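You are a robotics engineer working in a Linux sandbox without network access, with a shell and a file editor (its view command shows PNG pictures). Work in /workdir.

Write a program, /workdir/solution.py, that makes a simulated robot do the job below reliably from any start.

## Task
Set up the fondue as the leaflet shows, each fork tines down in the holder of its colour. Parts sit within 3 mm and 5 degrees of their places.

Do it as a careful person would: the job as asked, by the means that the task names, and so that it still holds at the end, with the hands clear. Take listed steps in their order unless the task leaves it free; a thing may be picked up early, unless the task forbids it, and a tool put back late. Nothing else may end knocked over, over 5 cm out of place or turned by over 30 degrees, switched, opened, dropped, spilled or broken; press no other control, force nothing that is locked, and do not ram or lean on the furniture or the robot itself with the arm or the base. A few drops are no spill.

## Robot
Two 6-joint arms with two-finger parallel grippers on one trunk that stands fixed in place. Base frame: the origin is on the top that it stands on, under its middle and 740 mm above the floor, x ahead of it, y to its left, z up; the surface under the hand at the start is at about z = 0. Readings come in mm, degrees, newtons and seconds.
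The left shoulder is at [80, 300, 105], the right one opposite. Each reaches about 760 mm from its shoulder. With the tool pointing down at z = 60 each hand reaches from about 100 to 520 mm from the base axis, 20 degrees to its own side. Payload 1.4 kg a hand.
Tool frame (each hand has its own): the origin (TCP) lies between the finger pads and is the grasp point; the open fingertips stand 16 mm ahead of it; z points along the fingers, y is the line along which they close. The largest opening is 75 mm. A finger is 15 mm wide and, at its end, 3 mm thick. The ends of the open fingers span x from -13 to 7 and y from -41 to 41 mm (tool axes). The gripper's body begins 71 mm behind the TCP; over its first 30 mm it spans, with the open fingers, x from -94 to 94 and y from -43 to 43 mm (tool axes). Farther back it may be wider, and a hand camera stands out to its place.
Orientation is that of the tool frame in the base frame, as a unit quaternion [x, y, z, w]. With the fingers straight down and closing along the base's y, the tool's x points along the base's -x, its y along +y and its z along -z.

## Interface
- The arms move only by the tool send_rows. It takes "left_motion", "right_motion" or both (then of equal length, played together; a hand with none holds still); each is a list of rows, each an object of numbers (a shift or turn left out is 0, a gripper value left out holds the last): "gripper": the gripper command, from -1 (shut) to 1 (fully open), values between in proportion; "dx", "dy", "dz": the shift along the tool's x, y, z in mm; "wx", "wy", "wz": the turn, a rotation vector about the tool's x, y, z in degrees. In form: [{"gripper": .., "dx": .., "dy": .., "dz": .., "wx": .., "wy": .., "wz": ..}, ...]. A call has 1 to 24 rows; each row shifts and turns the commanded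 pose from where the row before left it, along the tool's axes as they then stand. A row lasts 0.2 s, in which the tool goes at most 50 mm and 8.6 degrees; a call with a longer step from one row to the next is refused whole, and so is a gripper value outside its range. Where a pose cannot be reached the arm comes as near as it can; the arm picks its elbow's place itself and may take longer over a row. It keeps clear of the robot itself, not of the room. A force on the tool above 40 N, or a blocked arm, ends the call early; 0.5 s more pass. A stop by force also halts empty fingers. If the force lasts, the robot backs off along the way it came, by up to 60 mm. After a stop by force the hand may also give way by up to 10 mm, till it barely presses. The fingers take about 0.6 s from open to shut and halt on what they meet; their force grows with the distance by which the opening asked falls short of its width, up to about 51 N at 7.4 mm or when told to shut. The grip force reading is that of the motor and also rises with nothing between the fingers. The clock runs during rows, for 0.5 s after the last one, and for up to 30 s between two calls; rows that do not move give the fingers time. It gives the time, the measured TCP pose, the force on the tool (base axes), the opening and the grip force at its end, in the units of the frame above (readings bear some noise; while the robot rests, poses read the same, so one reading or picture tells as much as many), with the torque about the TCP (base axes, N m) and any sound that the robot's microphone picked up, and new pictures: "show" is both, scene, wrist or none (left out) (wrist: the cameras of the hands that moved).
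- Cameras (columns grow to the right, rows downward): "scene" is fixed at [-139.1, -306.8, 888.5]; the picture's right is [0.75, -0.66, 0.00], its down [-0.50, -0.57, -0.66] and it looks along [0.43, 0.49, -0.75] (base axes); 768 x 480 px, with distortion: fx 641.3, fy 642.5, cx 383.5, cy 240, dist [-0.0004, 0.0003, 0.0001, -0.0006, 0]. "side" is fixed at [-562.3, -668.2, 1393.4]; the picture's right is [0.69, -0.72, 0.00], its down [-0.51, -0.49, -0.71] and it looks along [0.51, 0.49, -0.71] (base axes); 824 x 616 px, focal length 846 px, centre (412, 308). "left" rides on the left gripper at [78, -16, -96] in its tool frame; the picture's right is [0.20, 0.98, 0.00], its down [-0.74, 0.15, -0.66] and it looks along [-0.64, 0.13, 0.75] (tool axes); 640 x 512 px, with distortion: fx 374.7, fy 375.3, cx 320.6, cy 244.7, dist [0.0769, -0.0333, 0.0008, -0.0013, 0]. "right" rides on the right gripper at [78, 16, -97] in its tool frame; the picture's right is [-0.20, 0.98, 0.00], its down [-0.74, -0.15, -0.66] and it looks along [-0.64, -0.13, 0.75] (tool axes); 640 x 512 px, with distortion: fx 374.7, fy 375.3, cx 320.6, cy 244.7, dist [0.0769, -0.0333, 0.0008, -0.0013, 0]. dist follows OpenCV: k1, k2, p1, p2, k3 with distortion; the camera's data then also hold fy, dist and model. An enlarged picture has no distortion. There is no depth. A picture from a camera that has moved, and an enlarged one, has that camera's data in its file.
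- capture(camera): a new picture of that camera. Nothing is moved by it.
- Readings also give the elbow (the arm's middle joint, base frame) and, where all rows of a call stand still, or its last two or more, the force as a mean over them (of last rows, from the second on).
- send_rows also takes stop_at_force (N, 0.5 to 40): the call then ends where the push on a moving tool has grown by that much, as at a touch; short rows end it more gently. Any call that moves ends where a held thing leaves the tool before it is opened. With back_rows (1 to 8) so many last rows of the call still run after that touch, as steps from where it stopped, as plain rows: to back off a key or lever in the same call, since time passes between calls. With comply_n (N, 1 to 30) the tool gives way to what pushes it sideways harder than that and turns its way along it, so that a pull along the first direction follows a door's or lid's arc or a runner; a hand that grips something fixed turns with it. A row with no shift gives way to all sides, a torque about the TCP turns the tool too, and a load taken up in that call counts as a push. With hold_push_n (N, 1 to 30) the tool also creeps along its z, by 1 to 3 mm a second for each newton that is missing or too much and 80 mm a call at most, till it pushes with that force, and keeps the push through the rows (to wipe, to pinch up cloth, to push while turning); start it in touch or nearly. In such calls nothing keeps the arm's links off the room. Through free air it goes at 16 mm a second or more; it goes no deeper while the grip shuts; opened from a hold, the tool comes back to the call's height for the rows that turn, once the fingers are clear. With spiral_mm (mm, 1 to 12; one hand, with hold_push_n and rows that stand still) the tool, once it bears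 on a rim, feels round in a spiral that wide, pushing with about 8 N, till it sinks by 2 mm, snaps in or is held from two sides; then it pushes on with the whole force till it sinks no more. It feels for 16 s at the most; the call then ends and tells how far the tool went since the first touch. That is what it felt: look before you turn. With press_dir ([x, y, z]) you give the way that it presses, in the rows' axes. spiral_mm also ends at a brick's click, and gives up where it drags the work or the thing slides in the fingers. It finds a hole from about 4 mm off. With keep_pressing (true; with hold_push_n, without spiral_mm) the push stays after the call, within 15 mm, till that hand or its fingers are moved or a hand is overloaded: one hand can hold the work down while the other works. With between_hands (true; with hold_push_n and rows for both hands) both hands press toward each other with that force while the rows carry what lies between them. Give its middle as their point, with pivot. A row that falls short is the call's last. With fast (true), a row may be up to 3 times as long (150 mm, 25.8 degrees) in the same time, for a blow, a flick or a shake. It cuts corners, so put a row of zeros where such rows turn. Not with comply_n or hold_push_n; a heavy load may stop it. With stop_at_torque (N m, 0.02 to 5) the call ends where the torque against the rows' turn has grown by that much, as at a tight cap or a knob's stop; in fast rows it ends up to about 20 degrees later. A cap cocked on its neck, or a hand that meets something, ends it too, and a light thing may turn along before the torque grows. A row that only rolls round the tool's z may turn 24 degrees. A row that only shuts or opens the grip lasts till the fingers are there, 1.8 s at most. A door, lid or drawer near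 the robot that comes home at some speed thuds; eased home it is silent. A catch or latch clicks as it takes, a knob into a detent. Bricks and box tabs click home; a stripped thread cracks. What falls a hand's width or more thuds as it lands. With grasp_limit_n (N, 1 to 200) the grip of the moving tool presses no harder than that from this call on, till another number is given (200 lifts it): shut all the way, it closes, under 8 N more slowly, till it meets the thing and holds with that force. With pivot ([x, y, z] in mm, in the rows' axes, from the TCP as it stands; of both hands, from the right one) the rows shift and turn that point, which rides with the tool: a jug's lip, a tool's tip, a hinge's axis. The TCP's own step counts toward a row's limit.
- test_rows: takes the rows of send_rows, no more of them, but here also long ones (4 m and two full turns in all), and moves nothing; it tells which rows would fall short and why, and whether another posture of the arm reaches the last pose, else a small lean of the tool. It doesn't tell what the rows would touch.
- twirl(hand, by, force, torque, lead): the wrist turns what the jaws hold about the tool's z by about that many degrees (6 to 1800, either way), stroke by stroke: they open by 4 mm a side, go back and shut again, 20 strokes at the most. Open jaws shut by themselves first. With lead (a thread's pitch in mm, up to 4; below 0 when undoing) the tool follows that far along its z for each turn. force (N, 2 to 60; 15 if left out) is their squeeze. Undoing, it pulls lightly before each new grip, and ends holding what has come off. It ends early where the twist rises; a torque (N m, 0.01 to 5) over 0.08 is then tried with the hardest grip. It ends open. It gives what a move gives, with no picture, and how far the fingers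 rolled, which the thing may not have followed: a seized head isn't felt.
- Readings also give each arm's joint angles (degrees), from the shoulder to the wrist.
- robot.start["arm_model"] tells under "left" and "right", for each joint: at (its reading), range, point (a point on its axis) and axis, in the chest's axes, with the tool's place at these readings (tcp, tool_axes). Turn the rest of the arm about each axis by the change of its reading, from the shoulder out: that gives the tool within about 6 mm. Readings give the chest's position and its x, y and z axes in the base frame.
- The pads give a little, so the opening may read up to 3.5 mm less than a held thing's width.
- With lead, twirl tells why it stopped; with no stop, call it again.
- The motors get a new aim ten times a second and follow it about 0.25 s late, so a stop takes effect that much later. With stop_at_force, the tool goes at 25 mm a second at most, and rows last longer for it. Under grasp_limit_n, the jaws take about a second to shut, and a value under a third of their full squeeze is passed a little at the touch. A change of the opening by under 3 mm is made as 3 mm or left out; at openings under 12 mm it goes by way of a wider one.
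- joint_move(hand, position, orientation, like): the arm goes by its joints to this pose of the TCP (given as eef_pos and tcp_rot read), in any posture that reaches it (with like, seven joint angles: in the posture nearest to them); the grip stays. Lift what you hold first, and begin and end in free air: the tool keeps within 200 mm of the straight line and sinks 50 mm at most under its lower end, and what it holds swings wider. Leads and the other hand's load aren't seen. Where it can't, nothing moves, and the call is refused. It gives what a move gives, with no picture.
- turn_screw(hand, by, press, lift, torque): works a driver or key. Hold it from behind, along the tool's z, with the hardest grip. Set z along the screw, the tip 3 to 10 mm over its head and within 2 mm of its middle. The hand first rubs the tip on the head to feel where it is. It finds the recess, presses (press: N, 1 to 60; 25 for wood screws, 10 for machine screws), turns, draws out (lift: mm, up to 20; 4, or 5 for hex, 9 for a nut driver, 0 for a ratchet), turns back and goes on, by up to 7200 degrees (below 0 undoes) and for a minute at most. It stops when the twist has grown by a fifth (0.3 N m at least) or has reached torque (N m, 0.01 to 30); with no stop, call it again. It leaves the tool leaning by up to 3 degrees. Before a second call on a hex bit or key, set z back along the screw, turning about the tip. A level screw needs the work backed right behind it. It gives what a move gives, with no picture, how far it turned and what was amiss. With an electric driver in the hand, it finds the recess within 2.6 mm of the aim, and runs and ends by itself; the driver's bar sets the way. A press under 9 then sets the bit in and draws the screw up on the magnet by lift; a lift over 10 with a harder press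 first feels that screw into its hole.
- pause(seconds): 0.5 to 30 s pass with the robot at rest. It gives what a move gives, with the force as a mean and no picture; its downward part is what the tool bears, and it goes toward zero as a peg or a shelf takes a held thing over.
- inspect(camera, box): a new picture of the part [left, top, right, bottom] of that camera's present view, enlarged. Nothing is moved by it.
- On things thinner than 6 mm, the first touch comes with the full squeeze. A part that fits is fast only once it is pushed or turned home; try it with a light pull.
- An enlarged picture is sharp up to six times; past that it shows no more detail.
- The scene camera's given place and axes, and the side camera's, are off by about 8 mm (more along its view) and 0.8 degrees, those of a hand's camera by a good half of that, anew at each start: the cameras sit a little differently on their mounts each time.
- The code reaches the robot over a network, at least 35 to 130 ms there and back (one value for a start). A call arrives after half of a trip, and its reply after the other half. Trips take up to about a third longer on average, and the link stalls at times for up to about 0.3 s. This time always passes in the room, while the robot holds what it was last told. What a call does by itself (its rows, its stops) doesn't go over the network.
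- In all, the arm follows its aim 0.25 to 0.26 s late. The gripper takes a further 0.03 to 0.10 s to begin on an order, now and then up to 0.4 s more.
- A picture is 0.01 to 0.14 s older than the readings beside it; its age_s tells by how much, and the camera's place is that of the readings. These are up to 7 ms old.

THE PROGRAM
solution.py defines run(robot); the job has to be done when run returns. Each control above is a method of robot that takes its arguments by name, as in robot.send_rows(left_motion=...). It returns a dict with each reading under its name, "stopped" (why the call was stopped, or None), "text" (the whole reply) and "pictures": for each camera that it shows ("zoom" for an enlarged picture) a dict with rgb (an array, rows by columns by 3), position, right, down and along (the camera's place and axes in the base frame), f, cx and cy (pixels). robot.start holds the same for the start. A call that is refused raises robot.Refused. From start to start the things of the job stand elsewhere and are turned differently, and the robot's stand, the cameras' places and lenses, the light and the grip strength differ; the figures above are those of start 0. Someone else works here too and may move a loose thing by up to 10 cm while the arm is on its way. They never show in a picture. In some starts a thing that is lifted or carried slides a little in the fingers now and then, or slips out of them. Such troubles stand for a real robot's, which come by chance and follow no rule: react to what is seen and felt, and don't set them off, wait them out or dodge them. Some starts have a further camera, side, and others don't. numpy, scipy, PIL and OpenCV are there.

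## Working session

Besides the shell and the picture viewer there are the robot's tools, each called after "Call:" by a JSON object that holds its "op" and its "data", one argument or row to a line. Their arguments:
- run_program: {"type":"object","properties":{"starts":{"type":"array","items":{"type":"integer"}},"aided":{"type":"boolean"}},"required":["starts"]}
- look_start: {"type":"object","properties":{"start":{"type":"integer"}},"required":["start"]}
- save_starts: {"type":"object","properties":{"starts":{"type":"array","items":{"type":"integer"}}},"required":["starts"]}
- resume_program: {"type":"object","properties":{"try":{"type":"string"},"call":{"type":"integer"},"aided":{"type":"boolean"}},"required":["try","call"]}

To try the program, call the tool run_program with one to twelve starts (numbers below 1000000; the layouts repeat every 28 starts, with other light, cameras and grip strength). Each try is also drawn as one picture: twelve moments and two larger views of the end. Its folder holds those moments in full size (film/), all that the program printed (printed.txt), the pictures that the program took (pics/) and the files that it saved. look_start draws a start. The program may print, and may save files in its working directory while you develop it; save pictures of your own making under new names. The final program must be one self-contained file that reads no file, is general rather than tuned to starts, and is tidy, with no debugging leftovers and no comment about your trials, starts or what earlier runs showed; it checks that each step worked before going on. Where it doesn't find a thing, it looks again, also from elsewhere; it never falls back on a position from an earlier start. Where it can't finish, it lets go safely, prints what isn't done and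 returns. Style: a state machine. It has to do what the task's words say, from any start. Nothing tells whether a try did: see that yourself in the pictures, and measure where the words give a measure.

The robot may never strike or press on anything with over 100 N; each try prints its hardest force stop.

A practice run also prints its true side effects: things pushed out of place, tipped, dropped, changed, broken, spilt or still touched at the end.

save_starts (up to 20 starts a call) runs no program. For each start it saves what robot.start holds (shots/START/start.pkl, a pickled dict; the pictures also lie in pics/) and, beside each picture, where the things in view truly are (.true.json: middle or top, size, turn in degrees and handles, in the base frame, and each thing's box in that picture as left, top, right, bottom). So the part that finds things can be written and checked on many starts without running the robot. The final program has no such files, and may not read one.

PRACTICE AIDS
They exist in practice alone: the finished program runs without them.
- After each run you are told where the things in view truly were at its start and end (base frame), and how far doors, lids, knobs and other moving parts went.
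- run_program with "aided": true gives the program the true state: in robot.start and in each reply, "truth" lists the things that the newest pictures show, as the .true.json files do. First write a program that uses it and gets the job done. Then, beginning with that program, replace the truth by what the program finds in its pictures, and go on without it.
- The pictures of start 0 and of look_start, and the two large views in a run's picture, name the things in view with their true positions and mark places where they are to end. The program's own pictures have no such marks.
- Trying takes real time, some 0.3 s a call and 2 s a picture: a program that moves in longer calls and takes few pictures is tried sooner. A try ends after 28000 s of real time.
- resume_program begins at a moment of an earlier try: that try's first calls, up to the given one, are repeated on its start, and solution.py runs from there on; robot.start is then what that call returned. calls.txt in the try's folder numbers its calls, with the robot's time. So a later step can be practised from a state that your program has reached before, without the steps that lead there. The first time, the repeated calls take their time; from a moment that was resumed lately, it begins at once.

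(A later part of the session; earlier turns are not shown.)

```bash
cd /workdir/dev; cat src/h_room.py src/j_plan.py
```

```text
# ---------------------------------------------------------------- the room: clearance, routes and places to look from

class Setback(Exception):
    """A step did not work out."""


def framed(cameras, spots, distance):
    """Which spots lie within distance and well inside the pictures of these hand cameras, clear of shut fingers."""
    local = carry(inv(cameras), spots)
    across, down = (local[..., i] / local[..., 2].clip(1) for i in (0, 1))
    return (np.abs(across) < 0.72) & (down > -0.54) & (down < np.minimum(1.2 * np.abs(across) - 0.22, 0.25)) & (norm(local) < distance)


def shortest_way(lengths, risks, toll, patience):
    """A way from stop 0 to stop 1 with a small sum of lengths and tolls. The more tolls were asked, the more risks are shunned."""
    costs = np.full(lengths.shape, np.nan)
    while True:
        asked = np.isfinite(costs).sum() / 4 + np.isinf(costs).sum() / 2
        hopes = np.where(np.isnan(costs), lengths * (1 + asked * risks) if asked < patience else np.inf, costs)
        totals, before = dijkstra(hopes, indices=1, return_predecessors=True)
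        if totals[0] == np.inf:
            return None
        way = [0]
        while way[-1] != 1:
            way.append(before[way[-1]])
        untried = [leg for leg in chain(way) if np.isnan(costs[leg])]
        if not untried:
            return way
        i, j = max(untried, key=lambda leg: hopes[leg])
        costs[i, j] = costs[j, i] = lengths[i, j] + toll(i, j)


class Room:
    LOW_CLUTTER, HIGH_CLUTTER = 170, 290      # how high things that are not part of the set may stand, near and far
    FLAT_CLUTTER = 13                         # how high the forks' rest is, which may lie wherever the table isn't bare
    SWEEP = np.array([9, 9, 8, 5, 4, 3])      # mm that the hand moves for each degree of each joint, at most
    SCATTER = np.array([12, 10, 15, 15, 15, 25])
    OVERHANG = np.outer((150, 200), UP)       # the part of the upper arm's axis that may lean over something

    def __init__(self, robot):
        self.belief, self.arms = Belief(), []
        self.arms += [Arm(robot, self.belief, name, self.arms) for name in ("left", "right")]
        self.slate, self.stack, self.forks = fondue_set()
        self.things = [self.belief.add(thing, np.ones(6)) for thing in (self.slate, *self.stack, *self.forks)]
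        self.mast = Frame(shape=MAST)
        self.bare_votes, self.under = np.zeros(len(TABLE)), np.zeros(len(TABLE), bool)
        self.openness = np.full(TABLE_SIZE, -60.0)
        self.finger_skin = fingers(0).skin(3, 0.2)
        self.link_skins = [shape.skin(40) for shape in LINKS]
        self.random = np.random.default_rng(0)

    @property
    def bare(self):
        return self.bare_votes > 0

    def other(self, arm):
        return self.arms[arm is self.arms[0]]

    def standing(self, without=()):
        return [thing for thing in self.things if thing.known and thing not in without]

    def obstacles(self, arm):
        return [*self.standing([arm.held]), self.mast, *self.other(arm).parts()]

    def claim(self, things):
        """Maps the ground that is bare or under these things; something unknown may stand on the rest, if that is wide."""
        for thing in things:
            self.under |= KDTree(carry(thing.world, thing.shape.surface)[:, :2]).query(TABLE[:, :2])[0] < 14
        unknown = np.pad(~(self.bare | self.under).reshape(TABLE_SIZE), 3, constant_values=True)
        unknown = ndimage.binary_opening(unknown, np.ones((3, 3)))[3:-3, 3:-3]
        if not unknown.all():
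            signed = ndimage.distance_transform_edt(~unknown) - ndimage.distance_transform_edt(unknown)
            self.openness = TABLE_STEP * (signed - np.sign(signed) / 2)

    @staticmethod
    def mapped(values, points, outside):
        """Reads a map of the table under these points."""
        cells = np.moveaxis((points - TABLE[0])[..., :2] / TABLE_STEP, -1, 0)
        return ndimage.map_coordinates(values.reshape(TABLE_SIZE), cells, float, order=1, cval=outside)

    def room_from_clutter(self, arm, points):
        """Distance of each point from where something unknown may stand."""
        reach = norm(points[..., :2] - arm.foot.world[:2, 3])
        height = np.clip(self.LOW_CLUTTER + 1.4 * (reach - 330), self.LOW_CLUTTER, self.HIGH_CLUTTER)
        return np.maximum(points[..., 2] - height, self.mapped(self.openness, points, -60))

    @staticmethod
    def nearest(points, obstacles):
        """Distance of each point from the nearest of the obstacles."""
        room, flat = np.full(points.shape[:-1], 45.0), points.reshape(-1, 3)
        low, high = flat.min(0), flat.max(0)
        for obstacle in obstacles:
            T, within = obstacle.world, 45 + obstacle.berth
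            middle = carry(T, obstacle.shape.middle)
            if norm(middle - middle.clip(low, high)) < obstacle.shape.radius + within:
                room = np.minimum(room, obstacle.shape.distance(carry(inv(T), flat), within).reshape(room.shape) - obstacle.berth)
        return room

    @staticmethod
    def padding(points):
        """The extra room that points in a tool's frame need, as its turn is never quite right."""
        return 0.07 * (norm(points[..., [0, 2]]) - 25).clip(0, 160)

    def clearance(self, arm, q, gap, obstacles, load=None, floor=0):
        """The room round each point of an arm, its hand and its load at these joint angles: from what is known, and from clutter."""
        poses = [arm.foot.world @ T for T in link_poses(q)]
        points = np.vstack([self.finger_skin + np.outer(np.sign(self.finger_skin[:, 1] + 1e-9), (0, gap / 2, 0)), arm.body_skin])
        pads = self.padding(points)
        if load:
            points, pads = np.vstack([points, carry(load.T, load.shape.surface)]), np.r_[pads, np.zeros(len(load.shape.surface))]
        points = carry(poses[6], points)
        own = np.minimum(*(LINKS[i].distance(carry(inv(poses[i]), points)) for i in (0, 1)))
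        floor = np.maximum(floor, np.where(pads > 4, self.FLAT_CLUTTER * self.mapped(~self.bare, points, 1), floor))
        upper_arm, *links = (carry(poses[i], self.link_skins[i]) for i in (1, 2, 3, 4))
        room = np.minimum(np.minimum(points[..., 2] - floor, own), self.nearest(points, obstacles)) - pads
        ahead = (inv(poses[0]) @ poses[5])[:, 0, 3]     # the robot can't steer its wrist across the shoulder's axis
        room = np.c_[room, self.nearest(np.concatenate([upper_arm, *links], 1), obstacles) - 10, ahead - 40]
        for fork in obstacles:
            if fork in self.forks and fork.parent is self.slate:
                spine = carry(inv(poses[6]) @ fork.world, Fork.SPINE)
                distances = [shape.distance(spine, 65) for shape in (fingers(0), fingers(round(gap)), *arm.body)]
                room = np.c_[room, (np.min(distances, 0) - self.padding(spine)).min(1) - Fork.BERTH]
        return room, self.room_from_clutter(arm, np.concatenate([points, *links, carry(poses[1], self.OVERHANG)], 1))

    def room_to_move(self, arm, q):
        return [room.min(1) for room in self.clearance(arm, q, arm.gap, self.obstacles(arm), arm.held, 15)]

    @staticmethod
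    def raised(arm, q, level, pull=0):
        """Joint angles that bring the tool up to a level and so far back, unturned if the arm can do that."""
        T = link_poses(q)[6]
        rise = max(level - T[2, 3], 0)
        straight = joint_angles(at(-pull, 0, rise) @ T)
        return straight if arm.leeway(straight) > 2 else q - (0, rise / norm(T[:2, 3]) / RAD, 0, 0, 0, 0)

    def likely_stops(self, arm, ends, count):
        """Joint angles at random near the straight way between two ends: with the tool shifted, or with each joint off it."""
        shares, spreads = self.random.uniform(-0.3, 1.3, (count, 1)).clip(0, 1), self.random.uniform(0.1, 2, (count, 1))
        q = ends[0] + shares * (ends[1] - ends[0])
        T = link_poses(q)[6]
        shifts = spreads * self.random.normal((-20, 0, 25), (50, 50, 20), (count, 3))
        shifted = joint_angles(pose(p=T[:, :3, 3] + shifts) @ rz(self.random.normal(0, 12, count)) @ pose(T[:, :3, :3]))
        q = np.vstack([shifted, (q + spreads * self.random.normal((0, -15, 0, 0, 0, 0), self.SCATTER, (count, 6)))[::2]])
        return q[arm.leeway(q) > 2]

    def burden(self, arm, T):
        """How much longer a way counts at these poses of the tool against the foot: a load is best carried low and upright."""
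        lean = angle_between((T @ arm.held.T)[..., :3, 2], UP) if arm.held in self.stack else 0
        return 1 + bool(arm.held) * ((T[..., 2, 3] + arm.foot.T[2, 3]) / 170) ** 2 + lean / 15

    def route(self, arm, goal):
        """Joint angles to pass through on the shortest clear way to the goal, found in a map of likely stops."""
        ends = np.array([arm.aimed(), goal])
        hands, spare = link_poses(ends)[6][:, :3, 3], np.array(self.room_to_move(arm, ends))

        def tolls(q):
            """What it costs to pass at these angles: near its ends a way may be about as tight as they are."""
            away = norm(link_poses(q)[6][:, None, :3, 3] - hands)
            wanted = np.minimum((spare[:, None] - 1.5 + 0.12 * away).min(2), 22)
            lack, exposure = (wanted - self.room_to_move(arm, q)).clip(0)
            return np.where(lack > 0.4 * wanted[0].clip(0), np.inf, 6 * lack + exposure + 0.1 * exposure ** 2)

        def toll(a, b):
            path, total = np.linspace(a, b, int(np.abs(b - a) @ self.SWEEP / 16) + 4)[1:-1], 0
            for part in (path[1::2], path[::2]):
                total += tolls(part).sum() if total < np.inf else 0
            return total

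        if arm.leeway(goal) < 0:
            raise Setback(f"the {arm.name} arm can't reach that far")
        if toll(*ends) < 3:
            return [goal]
        highs = np.array([[self.raised(arm, q, max(hand[2] + rise, hands[:, 2].max() + rise - 60), pull) for q, hand in zip(ends, hands)]
                          for rise in (20, 45, 80, 130, 200) for pull in (0, 60, 120, 180)])
        stops = np.vstack([ends, *highs, highs.mean(1)])
        for count in (160, 400):
            stops = np.vstack([stops, self.likely_stops(arm, ends, count)])
            stops = stops[np.r_[True, True, tolls(stops[2:]) < 3]]
            halfway = link_poses((stops[:, None] + stops) / 2)[6]
            burdens = self.burden(arm, link_poses(stops)[6])
            lengths = norm((stops[:, None] - stops) * self.SWEEP) / 16 * (burdens[:, None] + burdens + 4 * self.burden(arm, halfway)) / 6
            midway = (arm.foot.world @ halfway @ (arm.held.T if arm.held else np.eye(4)))[..., :3, 3]
            risks = 0.9 * np.exp(-midway[..., 2] / 70 - self.room_from_clutter(arm, midway).clip(0, 150) / 60)
            way = shortest_way(lengths + 4, risks, lambda i, j: toll(stops[i], stops[j]), count)
            if way:
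                return list(stops[way[1:]])
        raise Setback(f"no clear way for the {arm.name} arm")

    def go(self, arm, goal):
        arm.swing(self.route(arm, goal), 0.5 if arm.held else 0.9)

    def park(self, arm):
        goal = np.array([10 * arm.side, -25, 85, 75, 0, 0])
        if np.abs(arm.aimed() - goal).max() > 5:
            self.go(arm, goal)

    def outlooks(self, arm, aims, distances, slant):
        """Joint angles and poses at random from which a hand's camera looks at these aims, leaning by up to slant."""
        count, random = len(aims), self.random
        cameras = (pose(p=aims) @ rz(random.uniform(0, 360, count)) @ ry(180 - random.uniform(0, slant, count))
                   @ up(-random.uniform(*distances, count)) @ rz(random.uniform(0, 360, count)) @ rx(-random.uniform(8, 24, count)))
        q = arm.angles(cameras @ inv(arm.camera.T))
        reachable = arm.leeway(q) > 4
        return q[reachable], cameras[reachable]

    @staticmethod
    def effort(arm, q):
        """What counts against a look from these joint angles: the way there, and a camera that shows little."""
        return 0.001 * np.abs(q - arm.tool.q) @ (1, 1, 1, 0.5, 0.5, 0.3) + 0.5 * arm.dazzled

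    def roomy(self, arm, q):
        return np.minimum(*self.room_to_move(arm, q)) > 22

    def vantage(self, arm, spots, weights, liking):
        """Joint angles from which the hand's camera sees most of these spots on the table, and how much that is worth."""
        q, cameras = self.outlooks(arm, spots[self.random.choice(len(spots), 6000, p=weights / weights.sum())], (300, 475), 45)
        eyes = cameras[:, :3, 3]
        worths = framed(cameras, spots, 600) * unit(eyes[:, None] - spots)[..., 2].clip(0) * weights
        factor = liking(eyes) * (1 - self.effort(arm, q))
        order, best, screens = np.argsort(-worths.sum(1) * factor), (None, 0.0), self.obstacles(arm)
        for batch in np.array_split(order, len(order) // 50 + 1):
            if not len(batch) or worths[batch[0]].sum() * factor[batch[0]] <= 1.1 * best[1]:
                break
            for i in batch[self.roomy(arm, q[batch])]:
                worth = worths[i] @ in_sight(spots, eyes[i], screens) * factor[i]
                best = (q[i], worth) if worth > best[1] else best
        return best
# ---------------------------------------------------------------- choosing arms, grips, and places to pass things on

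HOVER = 22          # how far clear of a thing the fingers stop for a first look, and a part over its seat
DETOUR = 12         # what a hand-over costs against other ways
FERRY = 36          # what it costs to set a thing down on the way


def withdrawn(grip, distance):
    """The tool's pose in the thing's frame, so far back from a grip."""
    return at(*grip.out * distance) @ grip.pose


def grip_ends(grips):
    """The tool's poses in the thing's frame at these grips, and where the way to them begins."""
    return np.array([[withdrawn(grip, share * (grip.depth + HOVER)) for grip in grips] for share in (0, 1)])


class Planner(Watch):
    def seat(self, thing):
        """A thing's pose on its support."""
        return pose(self.slate.world[:3, :3], carry(thing.support.world, thing.offset))

    def target(self, thing):
        """Where to put a thing: as near to its place on the slate as to that on its support."""
        return (self.seat(thing) + self.slate.world @ at(*thing.place)) / 2

    @staticmethod
    def strain(arm, poses):
        """How near an arm comes to its limits in going through the poses along the first axis."""
        leeway = arm.leeway(arm.angles(poses)).min(0)
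        return np.where(leeway > (0.5 if arm.held else 3.5), 40 / leeway.clip(1), np.inf)

    def awkwardness(self, arm, poses, gap, obstacles):
        """The strain of these poses and how little room they leave; plans keep a margin that the grip, once taken, may use up."""
        costs = self.strain(arm, poses).ravel()
        for stage in poses.reshape(len(poses), -1, 4, 4):
            left = np.flatnonzero(np.isfinite(costs))
            for batch in np.array_split(left, len(left) // 300 + 1) if len(left) else ():
                room, from_clutter = self.clearance(arm, arm.angles(stage[batch]), gap, obstacles, floor=-1.5)
                least = room.min(1).clip(-5)
                costs[batch] += np.where(least > (-2 if arm.held else 0.3), 5 * np.exp(-least / 1.5), np.inf)
                costs[batch] += 0.25 * np.exp(-room.clip(0) / 6).sum(1) + 0.02 * (20 - from_clutter).clip(0, 60).sum(1)
        return costs.reshape(poses.shape[1:-2])

    def fixed(self, without):
        return [*self.standing([without]), self.mast]

    def pick_costs(self, arm, thing, T, grips):
        obstacles = [*self.fixed(thing), Frame(T, shape=thing.shape)]
        return self.awkwardness(arm, T @ grip_ends(grips), max(grip.opening for grip in grips), obstacles) + [grip.cost for grip in grips]

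    def put_costs(self, arm, thing, goals, grips, depth):
        """The cost of bringing a thing down to each goal (rows) with each grip (columns), and of leaving it there."""
        held, left = goals[:, None] @ grip_ends(grips)[:, None]
        gap = min(grips[0].width + 12, FULL_GAP)
        return self.awkwardness(arm, np.array([held, left, up(depth + HOVER) @ held]), gap, self.fixed(thing))

    def seat_costs(self, arm, thing, grips):
        return self.put_costs(arm, thing, self.seat(thing) @ rz(np.arange(0, 360, thing.period)), grips, thing.depth)

    def best_taking(self, arm, thing):
        """The cost and the grip with which an arm would best take a fork from the other, to seat it."""
        grips = [grip for grip in thing.grips if grip.kind == "take"][::len(TURNS)]
        if not grips:
            return np.inf, None
        costs = self.seat_costs(arm, thing, grips).min(0) + [grip.cost for grip in grips]
        return DETOUR + costs.min(), grips[costs.argmin()]

    def finish_costs(self, arm, thing):
        """For each of a thing's grips, the cost of seating it once this arm holds it so."""
        passed_on = np.where([grip.kind == "offer" for grip in thing.grips], self.best_taking(self.other(arm), thing)[0], np.inf)
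        return np.minimum(self.seat_costs(arm, thing, thing.grips).min(0), passed_on)

    def best_pick(self, thing, due, whim):
        """The arm and the grip (give or take a whim) to pick a thing up with: to seat it if it is due, else to set it down."""
        picks = np.array([self.pick_costs(arm, thing, thing.world, thing.grips) for arm in self.arms])
        if not np.isfinite(picks).any():
            thing.missing = thing.parent is None
            raise Setback(f"no hand can get at the {thing.name}")
        finishes = np.array([self.finish_costs(arm, thing) if due and np.isfinite(costs).any() else costs + np.inf
                             for arm, costs in zip(self.arms, picks)])
        for attempt in range(5):
            ferrying = FERRY * (1 + (attempt + thing.ferried) ** 3)
            costs = picks + finishes.clip(None, ferrying) + self.random.uniform(0, whim + 4 * attempt, picks.shape)
            i, k = np.unravel_index(costs.argmin(), costs.shape)
            if finishes[i, k] < np.inf or self.best_spot(self.arms[i], thing, thing.grips[k]) is not None:
                return self.arms[i], thing.grips[k]
            if attempt == 1:
                self.look_for_room()
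        raise Setback(f"no free spot for the {thing.name}")

    @staticmethod
    def present_grip(arm):
        return arm.grip._replace(pose=inv(arm.held.T))

    def best_seating(self, arm, whim):
        """The turn (give or take a whim) with which an arm best seats what it holds, or None if it can't."""
        costs = self.seat_costs(arm, arm.held, [self.present_grip(arm)])[:, 0]
        costs += self.random.uniform(0, whim, len(costs))
        return rz(costs.argmin() * arm.held.period) if np.isfinite(costs).any() else None

    def free_spots(self, thing):
        """Poses in which a thing would lie on bare table, and how much room each leaves round it."""
        bare = self.bare | (self.nearest(TABLE + (0, 0, 5), [Frame(thing.origin, shape=thing.shape)]) < 1)
        bare &= self.nearest(TABLE + (0, 0, 5), self.fixed(thing)) > 10
        poses = (pose(p=TABLE[bare])[:, None] @ rz(TURNS) @ thing.on_table).reshape(-1, 4, 4)
        outlines = carry(poses, thing.shape.surface[::5]) * (1, 1, 0)
        return poses, KDTree(TABLE[~bare]).query(outlines)[0].min(1)

    def best_spot(self, arm, thing, grip, passing_on=True):
        """Where an arm should set down a thing that it holds so, for one of the arms to seat it from there; or None."""
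        poses, room = self.free_spots(thing)
        costs = self.strain(arm, poses @ grip_ends([grip])) + np.where(room > 22, 250 / room.clip(22, 70), np.inf)
        chosen = self.random.permutation(np.flatnonzero(np.isfinite(costs)))[:300]
        poses, costs, takers = poses[chosen], costs[chosen], []
        for taker in self.arms if passing_on else ():
            finishes = self.finish_costs(taker, thing)
            if np.isfinite(finishes).any():
                takers.append((taker, [each for each, cost in zip(thing.grips, finishes) if cost < np.inf], finishes[finishes < np.inf]))
        hopes = costs + np.min([(self.strain(taker, poses[:, None] @ grip_ends(grips)[:, None]) + finishes).min(1)
                                for taker, grips, finishes in takers] or [0 * costs], 0)
        options = []
        for i in np.argsort(hopes)[:np.isfinite(hopes).sum()]:
            cost = costs[i] + self.put_costs(arm, thing, poses[i:i + 1], [grip], 0)[0, 0]
            if np.isfinite(cost) and takers:
                cost += min((self.pick_costs(taker, thing, poses[i], grips) + finishes).min() for taker, grips, finishes in takers)
            options += [(cost, i)] * bool(np.isfinite(cost))
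            if len(options) == 10:
                break
        return poses[min(options)[1]] if options else None

    def best_meeting(self, giver, grip):
        """Joint angles at which one arm offers its fork, and the turn about it with which the other takes this grip."""
        taker, fork, count = self.other(giver), giver.held, 4000
        places = self.random.uniform((200, -120, 140), (460, 160, 340), (count, 3))
        forks = pose(Rotation.from_quat(self.random.normal(size=(count, 4))).as_matrix(), places) @ up(-grip.pose[2, 3])
        gives = forks @ grip_ends([self.present_grip(giver)])
        costs = self.strain(giver, gives) + 0.01 * places[:, 2]
        forks, gives, costs = forks[costs < np.inf], gives[:, costs < np.inf], costs[costs < np.inf]
        takes = forks[:, None] @ rz(TURNS) @ grip_ends([grip])[:, None]
        hopes, options = costs[:, None] + self.strain(taker, takes), []
        for i in np.argsort(hopes.min(1))[:np.isfinite(hopes.min(1)).sum()]:
            q = giver.angles(gives[0, i])
            if min(room.min() for room in self.clearance(giver, q[None], giver.gap, self.fixed(fork), fork)) > 30:
                totals = costs[i] + self.awkwardness(taker, takes[:, i], grip.opening, [*self.fixed(fork), *giver.parts(q)])
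                k = totals.argmin()
                if totals[k] < np.inf:
                    leaving = self.awkwardness(giver, gives[:, i:i + 1], giver.grip.opening, taker.parts(taker.angles(takes[0, i, k]), 12))
                    options += [(totals[k] + leaving[0], i, k)] * bool(leaving[0] < np.inf)
            if len(options) == 25:
                break
        if not options:
            raise Setback(f"the hands can't meet with the {fork.name}")
        _, i, k = min(options)
        return giver.angles(gives[0, i]), grip._replace(pose=rz(TURNS[k]) @ grip.pose)
```

```bash
cd /workdir/dev; cat src/c_belief.py; sed -n 1,120p src/b_shapes.py; cat fr.py; cat drops.py
```

```text
# ---------------------------------------------------------------- what is believed: a tree of frames and a Kalman filter

class Frame:
    """A pose within a parent frame, with the shape that stands there: as a screen it is wider by grow, as an obstacle by berth."""

    def __init__(self, T=np.eye(4), parent=None, shape=None, grow=-0.25, berth=0):
        self.T, self.parent, self.shape, self.grow, self.berth = np.array(T), parent, shape, grow, berth
        self.slots = np.zeros(0, int)

    @property
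    def world(self):
        return self.T if self.parent is None else self.parent.world @ self.T

    def lineage(self):
        return [self] + (self.parent.lineage() if self.parent else [])

    def slopes(self):
        """How each of the frame's unknowns shifts and turns it, in its parent's axes."""
        return np.eye(6)

    def correct(self, step):
        self.T = changed(self.T, step)


class Belief:
    """The joint covariance of the errors of all frames that are not known exactly."""

    MODEL_ERROR = np.array([0.15, 0.15, 0.15, 0.12, 0.12, 0.12])

    def __init__(self):
        self.frames, self.cov = [], np.zeros((0, 0))

    def add(self, frame, sigmas):
        frame.slots = len(self.cov) + np.arange(len(sigmas))
        self.frames.append(frame)
        self.cov = np.pad(self.cov, (0, len(sigmas)))
        self.loosen(frame.slots, sigmas)
        return frame

    def loosen(self, slots, doubt, keep=1.0):
        """Keeps this share of the errors in these slots and adds new ones (sigmas or a covariance)."""
        self.cov[slots] *= np.reshape(keep, (-1, 1))
        self.cov[:, slots] *= keep
        self.cov[np.ix_(slots, slots)] += doubt if np.ndim(doubt) == 2 else np.diag(np.square(doubt))

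    def link(self, thing, base):
        """How the unknowns shift and turn a thing against a base frame, in the room's axes."""
        H, origin = np.zeros((6, len(self.cov))), thing.world[:3, 3]
        for sign, end in ((1, thing), (-1, base)):
            for frame in end.lineage() if end else []:
                if len(frame.slots):
                    axes = both(frame.parent.world) if frame.parent else np.eye(6)
                    H[:, frame.slots] += sign * lever(origin - frame.world[:3, 3]) @ axes @ frame.slopes()
        return H

    def doubt(self, thing, base=None):
        H = self.link(thing, base)
        return H @ self.cov @ H.T

    def hand_over(self, thing, parent):
        """Makes a thing ride on another frame."""
        back = inv(parent.world) if parent else np.eye(4)
        H = both(back) @ self.link(thing, parent)
        self.cov[thing.slots] = H @ self.cov
        self.cov[:, thing.slots] = self.cov @ H.T
        thing.T, thing.parent = back @ thing.world, parent

    def measure(self, H, information, pull):
        gain = self.cov @ H.T @ np.linalg.inv(np.eye(6) + information @ H @ self.cov @ H.T)
        self.cov = self.cov - gain @ information @ H @ self.cov
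        self.cov = (self.cov + self.cov.T) / 2
        step = gain @ pull
        for frame in self.frames:
            frame.correct(step[frame.slots])

    def learn(self, fit):
        size = np.repeat([norm(fit.step[:3]), norm(fit.step[3:])], 3)
        damping = np.linalg.inv(np.eye(6) + fit.information @ np.diag(self.MODEL_ERROR ** 2 + (0.03 * size) ** 2))
        self.measure(self.link(fit.thing, fit.view), damping @ fit.information, damping @ (fit.information + fit.firmness) @ fit.step)

    def level(self, thing, base, height):
        """Takes it as given that a thing stands upright at this height."""
        information = np.diag([0, 0, 10, 25, 25, 0])
        T = thing.world
        self.measure(self.link(thing, base), information, information @ np.r_[0, 0, height - T[2, 3], np.cross(T[:3, 2], UP) / RAD])
# ---------------------------------------------------------------- the parts of the set (z = 0 is what each stands on)

def chain(points):
    return list(zip(points, points[1:]))


def outline(x, y, z, T=np.eye(4)):
    return chain(carry(T, [(-x, -y, z), (x, -y, z), (x, y, z), (-x, y, z), (-x, -y, z)]))


def wall(x, y, r, low, high):
    return x, y, r, low, r, high


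def circle(r, z, count=12, start=0.0):
    return polar(r, start + np.arange(count) * 360 / count, z)


COLOURS = ("blue", "yellow", "green", "white")
SLATE_TOP, SOCKET_TOP, HOLDER_FLOOR, HOLDER_TOP = 14.0, 25.4, 14.5, 67.7
SEAT = -25.0
LEG_ANGLES = (90, 210, 330)
LEGS = circle(56, 0, 3, LEG_ANGLES[0])[:, :2]
SOCKETS = LEGS + (SEAT, 0)
HOLDERS = [(82.0, y) for y in (-57.0, -19.0, 19.0, 57.0)]

SLATE = Shape(
    tubes=[(SEAT, 0, 29.5, 32.5, SLATE_TOP, 18.8), *[(x, y, 0, 8.4, SLATE_TOP, SOCKET_TOP) for x, y in SOCKETS],
           *[(x, y, 0, r, z, HOLDER_TOP) for x, y in HOLDERS for r, z in ((8.9, SLATE_TOP), (10.3, 56.7))]],
    hulls=[box((-104.5, -79.5, 0.7), (104.5, 79.5, 12.8))],
    rings=[(SEAT, 0, 30, 19.2), (SEAT, 0, 29, SLATE_TOP), (SEAT, 0, 32.8, SLATE_TOP),
           *[(x, y, 8.7, z) for x, y in SOCKETS for z in (SLATE_TOP, SOCKET_TOP)],
           *[(x, y, 10.4, z) for x, y in HOLDERS for z in (56.4, HOLDER_TOP)]],
    walls=[*[wall(x, y, 8.7, SLATE_TOP, SOCKET_TOP) for x, y in SOCKETS],
           *[wall(x, y, *sizes) for x, y in HOLDERS for sizes in ((8.9, SLATE_TOP, 56), (10.4, 57, HOLDER_TOP))]],
    lines=outline(104.85, 79.85, 12.8) + outline(104.85, 79.85, 0.5),
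    marks=[("dark", np.column_stack(grid([-95, -45, -5, 45], [-70, -15, 15, 70], [SLATE_TOP]))),
           ("brass", np.vstack([circle(6.5, SOCKET_TOP, 4) + (x, y, 0) for x, y in SOCKETS])),
           ("painted", np.vstack([circle(8, HOLDER_TOP, 4) + (x, y, 0) for x, y in HOLDERS]))])

BURNER = Shape(
    tubes=[(0, 0, 0, 27.7, 1, 22), (0, 0, 0, 24.5, 22, 31), (0, 0, 0, 23.5, 31, 32)],
    rings=[(0, 0, 27.7, 0.9), (0, 0, 28, 21.9), (0, 0, 24.5, 24), (0, 0, 24.5, 31), (0, 0, 23.5, 32), (0, 0, 11.9, 32.1)],
    walls=[wall(0, 0, 28, 2, 22)],
    marks=[("dark", circle(7, 32.1, 6)), ("plain", circle(18, 32.1))])

FLAME_RING = Shape(
    tubes=[(0, 0, 13.5, 27.6, 8, 10.8), (0, 0, 25, 27.8, 0.3, 9)],
    rings=[(0, 0, 28, 0), (0, 0, 27.8, 10.8), (0, 0, 13.4, 10.8), *[(x, y, 2.5, 10.9) for x, y, _ in circle(21, 0, 8)]],
    walls=[wall(0, 0, 27.9, 0, 9)],
    marks=[("brass", circle(21, 11.1, 8, 22.5)), ("not brass", np.vstack([circle(6, 11.1, 4), circle(38, 11.1)]))])

STAND = Shape(
    tubes=[(0, 0, 36, 61.7, 59.6, 63.7), *[(x, y, 0, 3.6, 0.9, 60) for x, y in LEGS]],
    hulls=[box((50.5, -5.5, 63.7), (59, 5.5, 70), rz(a)) for a in LEG_ANGLES],
    rings=[*[(0, 0, r, z) for r in (36, 61.7) for z in (59.5, 63.7)], *[(x, y, 3.4, 0.8) for x, y in LEGS]],
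    walls=[wall(x, y, 3.7, 1, 59.5) for x, y in LEGS],
    marks=[("dark", circle(46, 64.1))])

POT = Shape(
    tubes=[*[(0, 0, 45.1 + 0.107 * (z + 7), 47.2 + 0.107 * z, max(z, 1), min(z + 7, 55.7)) for z in range(0, 56, 7)],
           (0, 0, 0, 45, 1, 4)],
    hulls=[box((-14.4, 51, 42), (14.4, 69.2, 46.6), rz(a)) for a in (0, 180)],
    rings=[(0, 0, 53.75, 55.7), (0, 0, 50.8, 55.7), (0, 0, 47.8, 2.2)],
    walls=[(0, 0, 47.9, 2, 53.65, 55.7)],
    lines=[carry(rz(a) @ up(z), ends) for a in (0, 180) for z in (41.8, 46.7)
           for ends in ([(-12, 69.3, 0), (12, 69.3, 0)], *[[(x, 54, 0), (x, 67, 0)] for x in (-14.5, 14.5)])],
    marks=[("cream", circle(32, 56.1)), ("red", circle(52.2, 56.1)), ("red", np.column_stack(grid([-8, 8], [-62, 62], [48])))])

GUARD = Shape(
    tubes=[(0, 0, 31.8, 34, 14, 24), (0, 0, 45, 56, 6.9, 8.9), (0, 0, 40, 47, 9, 11.5), (0, 0, 34, 40, 11.5, 14),
           (0, 0, 47, 49, 0.5, 7)],
    rings=[(0, 0, 56, 6.8), (0, 0, 56, 8.9), (0, 0, 34, 16), (0, 0, 33.9, 24), (0, 0, 31.9, 24), (0, 0, 31.8, 14)],
    walls=[wall(0, 0, 34, 16, 24)],
    marks=[("plain", circle(46, 12.5))])

LID = Shape(
    tubes=[(0, 0, 0, 35.8, 5.2, 8.3), (0, 0, 0, 18, 8, 11.1), (0, 0, 0, 4.8, 11, 19.5), (0, 0, 0, 10.6, 19.3, 27.8),
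           (0, 0, 0, 30, 0.5, 5.5)],
    rings=[(0, 0, 35.8, 5.1), (0, 0, 35.9, 8.2), (0, 0, 10.8, 19.3), (0, 0, 10.5, 28)],
    walls=[wall(0, 0, 10.8, 19.3, 27.6), wall(0, 0, 4.8, 12.6, 19.3)],
    marks=[("red", circle(27, 10)), ("dark", circle(5, 28.5, 4))])


def fork_shape(colour):
    """A fork stands on its tines."""
    return Shape(
        tubes=[(0, 0, 0, 5.8, 98, 155), (0, 0, 0, 1.6, 2, 98)],
        rings=[(0, 0, 5.9, 98.4), (0, 0, 5, 156.3)],
        walls=[wall(0, 0, 6, 99, 154), wall(0, 0, 1.7, 23, 94), (0, 0, 3, 94, 5.7, 98)],
        marks=[(colour, np.column_stack(grid([0], [0], np.linspace(103, 151, 6)))),
               ("not " + colour, np.column_stack(grid([-15, 15], [0], [80, 110, 125, 140, 170])))],
        blur=0.45)


# ---------------------------------------------------------------- the robot

@functools.cache
def fingers(gap):
    hulls, lines = [], []
    for side in (1, -1):
        def spots(*points):
            return np.array([(x, side * (gap / 2 + y), z) for x, y, z in points])
        hulls += [spots(*[(x, y, 16) for x in (7, -5) for y in (0, 2.5)], (7, 0, -11), (7, 7.3, -11), (-29, 0, -11), (-29, 4, -11)),
                  spots((7, 0, -11), (7, 7.3, -11), (-29, 0, -11), (-29, 4, -11), (-50, 1, -35), (-50, 9, -35),
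                        *[(x, y, z) for x in (7, -72) for y, z in ((2, -48), (23.5, -50), (2, -66), (23.5, -66))])]
        lines += [spots((7, 2.58, 15), (7, 6.8, -8.6)), spots((7, 8.1, -13.2), (6.8, 23.6, -50)), spots((6.5, 0.5, 16), (6.5, 2, 16))]
        if gap > 60:
            lines += [spots((-5.8, -0.4, 14), (-41.4, 1.6, -25)), spots((5, 0, 16), (-3, 0, 16))]
    return Shape(hulls=hulls, lines=lines)


def camera_housing(side):
    return Shape(hulls=[box((55, -16 * side - 24, -135), (104, -16 * side + 24, -80)), box((0, -30, -150), (60, 30, -105))])


PALM = Shape(hulls=[box((-94, -43, -100), (7, 43, -66)), box((-94, -55, -66), (-70, 55, -48))])
LINKS = [Shape([(0, 0, 0, 50, -105, 45)]), Shape([(0, 0, 0, 45, -35, 300)]), Shape([(-50, 0, 0, 48, -35, 70), (-60, 0, 0, 38, 70, 280)]),
         Shape([(0, 0, 0, 48, -35, 105)]), Shape([(0, 0, 0, 40, -30, 70)])]
MAST = Shape([(0, 0, 0, 50, 0, 80), (0, 0, 0, 30, 80, 900)])
"""fr.py: runs find itself for each loose fork in the stored views; recall and errors"""
from vw import *
os.makedirs('/tmp/fr',exist_ok=True)
for name in sys.argv[1:]:
    out=[]
    for n,J,view,arm,truth in views('/workdir/dev/views/'+name):
        table=J.table_colour(view); J.belief.learn=lambda fit:setattr(J,'got',fit); J.belief.loosen=lambda *a:None
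        for t in J.forks:
            if not t.known or t.missing or t.parent is not None: continue
            T=t.T; mid=carry(T,(0,0,100)); d=view.world[:3,3]-mid; sh=view.shows(t,J.standing([t]))
            if sh<.8 and t.name[0]!='w': continue
            ok=J.find(view,table,t); P=J.got.placed.world if ok else None; t.T=T
            out.append(dict(run=name,n=n,thing=t.name,shows=sh,dist=norm(d),elev=unit(d)[2],z=mid[2]-J.slate.world[2,3],ok=ok,off=None if P is None else carry(inv(T),carry(P,(0,0,100)))-(0,0,100),turn=None if P is None else angle_between(P[:3,2],T[:3,2]),dazzled=view.dazzled))
    pickle.dump(out,open('/tmp/fr/'+name,'wb'))
"""Practice only: lets things fall on purpose to exercise the recovery."""
import os,re
import wrap as W
from wrap import *
PLAN={
 107:[('burner',.5),('blue fork',.15)],
 109:[('flame ring',.85),('yellow fork',.5)],
 110:[('stand',.4),('green fork',.9)],
 111:[('pot',.3),('white fork',0)],
 113:[('splash guard',.85),('blue fork',.7)],
 114:[('lid',.8),('green fork',.3)],
 115:[('stand',.9),('yellow fork',1)],
 117:[('pot',.9),('white fork',.6)],
 119:[('flame ring',.4),('lid',.45),('blue fork',0)],
 122:[('burner',.9),('splash guard',.4),('white fork',.95)],
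}
class Ex(W.Dev):
    plan={}
    def go(s,arm,goal):
        if not(arm.held and arm.held.name in s.plan): return super().go(arm,goal)
        share=s.plan.pop(arm.held.name); play=arm.play
        def part(commands,gap=None,**o):
            del arm.play
            n=int(share*len(commands))
            if n: play(commands[:n],gap,**o)
            Log.w('DROP',arm.held.name,'from',carry(arm.held.world,arm.held.shape.middle),'tilt %.0f'%angle_between(arm.held.world[:3,2],UP))
            arm.rest(3,min(arm.gap+25,75)); arm.rest(3); arm.rest(4,0)
            raise Stopped('the held thing left the tool')
        arm.play=part
        return super().go(arm,goal)
def run(robot):
    m=re.search(r'start(\d+)',os.getcwd()); Ex.plan=dict(PLAN.get(int(m[1]),[])) if m else {}
    W.run(robot,Ex)
```

```bash
cd /workdir/dev; cat src/d_see.py; cat vw.py; ls views | wc -l; ls views | cut -c1-3 | sort | uniq -c
```

```text
# ---------------------------------------------------------------- pictures, and fitting shapes to their edges

def camera_pose(picture):
    return tidy(pose(np.c_[picture["right"], picture["down"], picture["along"]], picture["position"]))


def in_sight(points, eye, things):
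    """Which points none of these things hides from eye."""
    seen = np.ones(len(points), bool)
    for thing in things:
        T = thing.world
        rays, middle = points[seen] - eye, carry(T, thing.shape.middle) - eye
        share = np.clip(rays @ middle / (rays * rays).sum(1), 0, 1)
        passing = norm(rays * share[:, None] - middle) < thing.shape.radius + 5
        if passing.any():
            passing[passing] = thing.shape.hides(carry(inv(T), rays[passing] + eye), carry(inv(T), eye), thing.grow)
            seen[seen] = ~passing
    return seen


class View(Frame):
    """A picture, taken by a camera's frame among the robot's parts that block its sight."""

    FINEST = 3.0            # pixels for each mm, beyond which enlarging shows more than the shapes hold

    def __init__(self, picture, camera, blockers):
        super().__init__(parent=camera)
        eye = self.world[:3, 3]
        self.blockers = [b for b in blockers if b.shape.distance(carry(inv(b.world), [eye]))[0] > 5]
        self.rgb = picture["rgb"]
        self.f = np.array([picture["f"], picture.get("fy", picture["f"])])
        self.centre = np.array([picture["cx"], picture["cy"]]) - 0.5
        self.dist = picture.get("dist", np.zeros(5))
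        self.size = np.array(self.rgb.shape[1::-1])

    def glare(self):
        """Where the picture is blown out, so that no edge can show."""
        return cv2.erode(cv2.blur(self.rgb, (3, 3)).min(2), np.ones((5, 5))) > 245

    @property
    def dazzled(self):
        return self.glare.mean() > 0.15

    def levels(self):
        levels = [cv2.GaussianBlur(np.sqrt(self.rgb.astype(np.float32) + 4) * 16, (0, 0), 0.7)]
        for _ in range(3):
            levels.append(cv2.pyrDown(levels[-1]))
        return levels

    def narrow(self, points):
        """Narrows the view to the part that shows these points, if that is small enough to be worth it, and gives that part."""
        pixels, depth = self.project(points[self.sees(points)])
        if len(pixels) < 5:
            return None
        fineness = self.f[0] / np.median(depth)
        share = max(*(np.ptp(pixels, axis=0) + 24 * fineness) / self.size, fineness / self.FINEST, 1 / 6)
        if share > 0.75:
            return None
        corner = ((pixels.min(0) + pixels.max(0) - share * self.size) / 2).clip(0, (1 - share) * self.size)
        self.f, self.centre = self.f / share, (self.centre - corner) / share
        return np.r_[corner, corner + share * self.size].astype(int).tolist()

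    def project(self, points):
        """Pixels and depths of points in the room."""
        local = carry(inv(self.world), points)
        depth = local[..., 2]
        a, b = (np.clip(local[..., i] / np.maximum(depth, 1), -1.2, 1.2) for i in (0, 1))
        k1, k2, p1, p2, _ = self.dist
        r = a * a + b * b
        gain = 1 + k1 * r + k2 * r * r
        bent = np.stack([a * gain + 2 * p1 * a * b + p2 * (r + 2 * a * a), b * gain + 2 * p2 * a * b + p1 * (r + 2 * b * b)], -1)
        return bent * self.f + self.centre, depth

    def sees(self, points, things=()):
        """Which points lie in the picture, hidden neither by the robot nor by these things."""
        pixels, depth = self.project(points)
        seen = (depth > 20) & (pixels > 3).all(-1) & (pixels < self.size - 4).all(-1)
        seen[seen] = in_sight(points[seen], self.world[:3, 3], [*self.blockers, *things])
        return seen

    def shows(self, thing, others):
        """The share of a thing's edges that lies in the picture with nothing else before it."""
        points = thing.shape.edges(carry(inv(thing.world), self.world[:3, 3]), 4)[0]
        return self.sees(carry(thing.world, points), others).mean()

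    def sample(self, pixels, level=0):
        flat = (pixels.reshape(-1, pixels.shape[-2], 2) / 2 ** level).astype(np.float32)
        values = cv2.remap(self.levels[level], flat, None, cv2.INTER_LINEAR, borderMode=cv2.BORDER_REPLICATE)
        return values.reshape(*pixels.shape[:-1], 3)

    def colours(self, points, things=()):
        """The colours of those of the points that can be seen."""
        points = points[self.sees(points, things)]
        return self.sample(self.project(points)[0][None])[0] if len(points) else np.zeros((0, 3))


class Trace:
    """The visible edge points of a thing in a view."""

    POINT_SHARE = 0.2       # neighbouring edge points err alike, so each counts for only so much
    BLUR = 0.8              # pixels by which a point may lie off its edge
    STRETCH_ERROR = 0.2     # mm and pixels by which a stretch of edge may be off as a whole

    def __init__(self, view, thing, others, spacing=6):
        T, eye = thing.world, view.world[:3, 3]
        scale = norm(carry(T, thing.shape.middle) - eye) / view.f[0]
        points, tangents, stretches = thing.shape.edges(carry(inv(T), eye), max(spacing * scale, 1.0))
        points, tangents = carry(T, points), tangents @ T[:3, :3].T
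        keep = view.sees(points, others) & (np.abs((unit(points - eye) * tangents).sum(1)) < 0.985)
        self.view, self.points, self.stretches = view, points[keep], stretches[keep]
        self.blur = np.hypot(self.BLUR, thing.shape.blur / scale)
        self.pixels, self.depths = view.project(self.points)
        self.along = unit(view.project(self.points + 0.1 * tangents[keep])[0] - self.pixels)
        self.normal = self.along[:, ::-1] * (1, -1)
        pull = ((view.project(self.points + 0.1 * np.eye(3)[:, None])[0] - self.pixels) * self.normal).sum(2).T / 0.1
        self.slopes = np.c_[pull, np.cross(self.points - T[:3, 3], pull) * RAD]     # pixels for each mm and degree

    def search(self, reach, count=5):
        """Offsets and strengths of the clearest picture edges within reach across each point."""
        level = int(np.clip(np.ceil(np.log2(reach / 20)), 0, 3))
        step = 2 ** level
        across = np.arange(-int(reach / step) - 2, int(reach / step) + 3) * step
        along = np.array([-2.5, -1.25, 0, 1.25, 2.5]) * min(step, 2)
        spots = (self.pixels[:, None, None] + along[:, None, None] * self.along[:, None, None]
                 + across[:, None] * self.normal[:, None, None])
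        values = self.view.sample(spots, level)
        rise = norm(((values[:, :, 2:] - values[:, :, :-2]) / 2).mean(1))
        sideways = norm(values[:, -1, 1:-1] - values[:, 0, 1:-1]) / (along[-1] - along[0]) * step
        left, mid, right = rise[:, :-2], rise[:, 1:-1], rise[:, 2:]
        peak = (mid > left) & (mid >= right) & (sideways[:, 1:-1] < 0.7 * mid)
        offset = across[2:-2] + step * 0.5 * (right - left) / np.maximum(2 * mid - left - right, 1e-6)
        above = np.maximum(mid - np.clip(2.2 * np.percentile(rise, 25), 1.0, 4.0), 0)
        strength = peak * above / (above + 4)
        best = np.argsort(-strength, 1)[:, :count]
        return np.take_along_axis(offset, best, 1), np.take_along_axis(strength, best, 1), step

    def evidence(self, weights, pulls):
        """The information about the thing's pose, and the pull on it, from those of its points."""
        J, members = self.slopes, self.stretches == np.unique(self.stretches)[:, None]
        slack = members @ (1 + (self.view.f[0] / self.depths) ** 2) / members.sum(1) * self.STRETCH_ERROR ** 2
        sums = members @ (J * weights[:, None])
        absorbed = sums.T / (members @ weights + 1 / slack)
        return (J.T * weights) @ J - absorbed @ sums, pulls @ J - absorbed @ (members @ pulls)

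    def promise(self):
        """The information that a picture may be expected to give."""
        weights = np.full(len(self.points), 0.6 * self.POINT_SHARE / self.blur ** 2)
        return self.evidence(weights, 0 * weights)[0]


class Fit:
    """The step (with a prior covariance, sought over spread) that lays a thing's edges on those in a view."""

    STRAY = 0.08            # the weight of the chance that a point has no edge in the picture

    def __init__(self, view, thing, others, prior, spread=None, starts=24):
        self.view, self.thing, self.others = view, thing, others
        self.firmness, self.information = np.linalg.inv(prior + 1e-6 * np.eye(6)), np.zeros((6, 6))
        self.step, self.gain, self.count = np.zeros(6), 0.0, 0
        self.keyed = 0.0                    # how many more than by chance match, of those that would move if the thing spun
        self.share = self.proven = 0.0      # the share of the edge points that match: of those clear of glare, and of all
        spread = prior if spread is None else np.linalg.inv(self.firmness + np.diag(np.power(spread, -2.0)))
        for _ in range(6):
            reach = self.improve(spread, starts)
            if reach <= 5:
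                break
            spread, starts = spread / 9 + (reach > 12) * self.cov * 8 / 9, max(1, starts // 3)
        if reach:
            self.improve(self.cov, 1)

    @property
    def cov(self):
        return np.linalg.inv(self.firmness + self.information)

    @property
    def placed(self):
        return Frame(changed(self.thing.world, self.step), shape=self.thing.shape)

    def improve(self, spread, starts):
        placed = self.placed
        trace = Trace(self.view, placed, [placed, *self.others])
        legible = ~self.view.glare[tuple(np.rint(trace.pixels).astype(int).T[::-1])]
        self.count = legible.sum()
        if self.count < 8:
            self.share = self.proven = 0.0
            return 0
        J = trace.slopes
        reach = np.clip(2.5 * np.percentile(np.sqrt(((J @ spread) * J).sum(1)), 80), 4, 150)
        offsets, strengths, fine = trace.search(reach)
        steps = np.random.default_rng(0).normal(size=(starts, 6)) @ np.linalg.cholesky(spread + 1e-9 * np.eye(6)).T
        steps[0] = 0
        squares = (J[:, :, None] * J[:, None, :]).reshape(len(J), -1)
        for width in np.r_[np.geomspace(max(reach / 4, fine), trace.blur * fine, 8), [trace.blur * fine] * 3]:
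            miss = (offsets - (steps @ J.T)[:, :, None]) / width
            match = strengths * np.exp(-0.5 * np.minimum(miss * miss, 60))
            total = match.sum(2) + self.STRAY
            weight = trace.POINT_SHARE * match / total[:, :, None] / width ** 2
            information = (weight.sum(2) @ squares).reshape(starts, 6, 6)
            pull = (weight * offsets).sum(2) @ J - self.firmness @ self.step
            steps = np.linalg.solve(information + self.firmness, pull[:, :, None])[:, :, 0]
        moved = steps + self.step
        gain = trace.POINT_SHARE * np.log(total / self.STRAY).sum(1) - 0.5 * ((moved @ self.firmness) * moved).sum(1)
        best = gain.argmax()
        matched = total[best] > 2 * self.STRAY
        self.gain, self.share, self.proven = gain[best], matched[legible].mean(), matched.mean()
        self.keyed = (matched - 0.35) @ (legible & (np.abs(J[:, 3:] @ placed.T[:3, 2]) * trace.depths > 0.02 * self.view.f[0]))
        self.information, pull = trace.evidence(weight[best].sum(1), (weight[best] * offsets).sum(1))
        self.step = change(self.thing.world, changed(placed.world, self.cov @ (pull - self.firmness @ self.step)))
        return reach
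"""vw.py RUNDIR...: stores the belief and picture of the wide looks of recorded runs in views/"""
import sys,pickle,copy,io
from rp import *
class P(pickle.Pickler):
    def persistent_id(p,o): return 'x' if o is p.R or o is p.R.Refused or getattr(o,'__name__','')=='<lambda>' else None
class U(pickle.Unpickler):
    def persistent_load(u,k): return None
def views(path):
    for b in items(path):
        n,D,view,arm,truth,png=U(io.BytesIO(b)).load(); view.rgb=cv2.imdecode(png,1)
        fresh={t.name:t for t in (lambda s:[s[0],*s[1],*s[2]])(fondue_set())} if not hasattr(views,'f') else views.f; views.f=fresh
        for t in D.things: t.shape=fresh[t.name].shape; t.grips=fresh[t.name].grips
        yield n,D,view,arm,truth
if __name__=='__main__':
  for d in sys.argv[1:]:
    d=os.path.abspath(os.path.join('/workdir/runs',d)); out=open('/workdir/dev/views/%s.pkl'%os.path.basename(d),'wb'); c=[0,0]
    def hook(J,arm,focus,v,R):
        if focus: return
        view=J.lastview; c[0]+=1
        if view.world[2,3]<230 and c[0]%4 or arm.held and c[0]%4: return
        D=M.Job.__new__(M.Job); D.__dict__.update(J.__dict__); D.lastview=None
        V=copy.copy(view); png=cv2.imencode('.png',V.rgb)[1]; V.rgb=None; V.__dict__.pop('levels',0); V.__dict__.pop('glare',0)
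        G=[t.grips for t in J.things]
        for t in J.things: t.grips=()
        f=io.BytesIO(); p=P(f); p.R=R; p.dump((Log.n,D,V,arm.name,R.truth,png)); pickle.dump(f.getvalue(),out); c[1]+=1
        for t,g in zip(J.things,G): t.grips=g
    try: replay(d,10**9,False,hook)
    except Exception as e: print(d,'ERR',repr(e)[:100])
    out.close(); print(d,c,flush=True)
48
     12 015
     12 016
     12 018
     12 020
```

```bash
cd /workdir/dev; cat rp.py | head -60; ls ../runs | grep -E '^02[23]'
```

```text
"""rp.py START [from to]: replays the belief events of a recorded run with the present code; log goes to /tmp/rpSTART.txt"""
import sys,glob,pickle,os
from wrap import *
import wrap as W
def items(path):
    f=open(path,'rb')
    while True:
        try: yield pickle.load(f)
        except EOFError: return
def replay(start,until=10**9,pictures=False,hook=None):
    d=start if '/' in start else sorted(glob.glob('/workdir/runs/*_start'+start))[-1]
    out='/tmp/rp'+d.split('start')[-1]; os.makedirs(out,exist_ok=True); os.chdir(out); Log.f=open('log.txt','w')
    recs=items(d+'/rec.pkl'); first=unpack(next(recs))
    class R:
        class Refused(Exception): pass
        start=first; truth={t['name']:t for t in first.get('truth') or []}; fresh=set(); last=first; cur=None
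    class J(W.Dev):
        def calm(s): pass
    J.pictures=pictures; job=J(R); Ev.f=None; N=names(job); n=0
    for a in job.arms:
        a.calm=lambda:None; a.picture=lambda part=None:next(iter(unpack(R.cur)['pictures'].values()))
    events=list(items(d+'/events.pkl')); looks={e[1] for e in events if e[0]=='look'}
    marks={}
    for l in open(d+'/log.txt'):
        w=l.split()
        if len(w)>3 and w[2] in('PICK','PLACE','SET_DOWN','HAND_OVER'): marks[int(w[0])]=' '.join(w[3:])
    for name,k,who,args in events:
        if k>until: break
        while n<k:
            if n in marks: job.thing=N[marks[n]]
            n+=1; R.cur=r=next(recs); Log.n=n; Log.t=r.get('time_s',Log.t)
            R.truth.update({t['name']:t for t in r.get('truth') or []}); R.fresh={t['name'] for t in r.get('truth') or []}
            if r.get('name')=='capture' and n not in looks:
                arm=N[r['call']['camera']]; view=View(arm.picture(),arm.camera,[]); tips=Frame(parent=arm.tool,shape=fingers(arm.gap))
                fit=Fit(view,tips,[],job.belief.doubt(tips,view),starts=60)
                if fit.share>=job.SOUGHT: job.belief.learn(fit)
        args=[N[x[1]] if isinstance(x,tuple) and len(x)==2 and x[0]=='@' else x for x in args]
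        if name=='note': N[who].note(R.cur)
        elif name=='look':
            v=job.look(N[who],*args); hook and hook(job,N[who],args[0],v,R)
        elif name=='bear': N[who].bear(*args)
        else:
            if name=='hand_over':
                for a in job.arms: a.held=args[0] if args[1] is a.tool else None if a.held is args[0] else a.held
            getattr(job.belief,name)(*args)
    return job
if __name__=='__main__':
    replay(sys.argv[1],int(sys.argv[2]) if len(sys.argv)>2 else 10**9,True)
022_start360
022_start361
022_start362
022_start363
022_start364
022_start365
022_start366
022_start367
022_start368
022_start369
022_start370
022_start371
023_start361
023_start372
023_start373
023_start374
023_start375
023_start376
023_start377
023_start378
```

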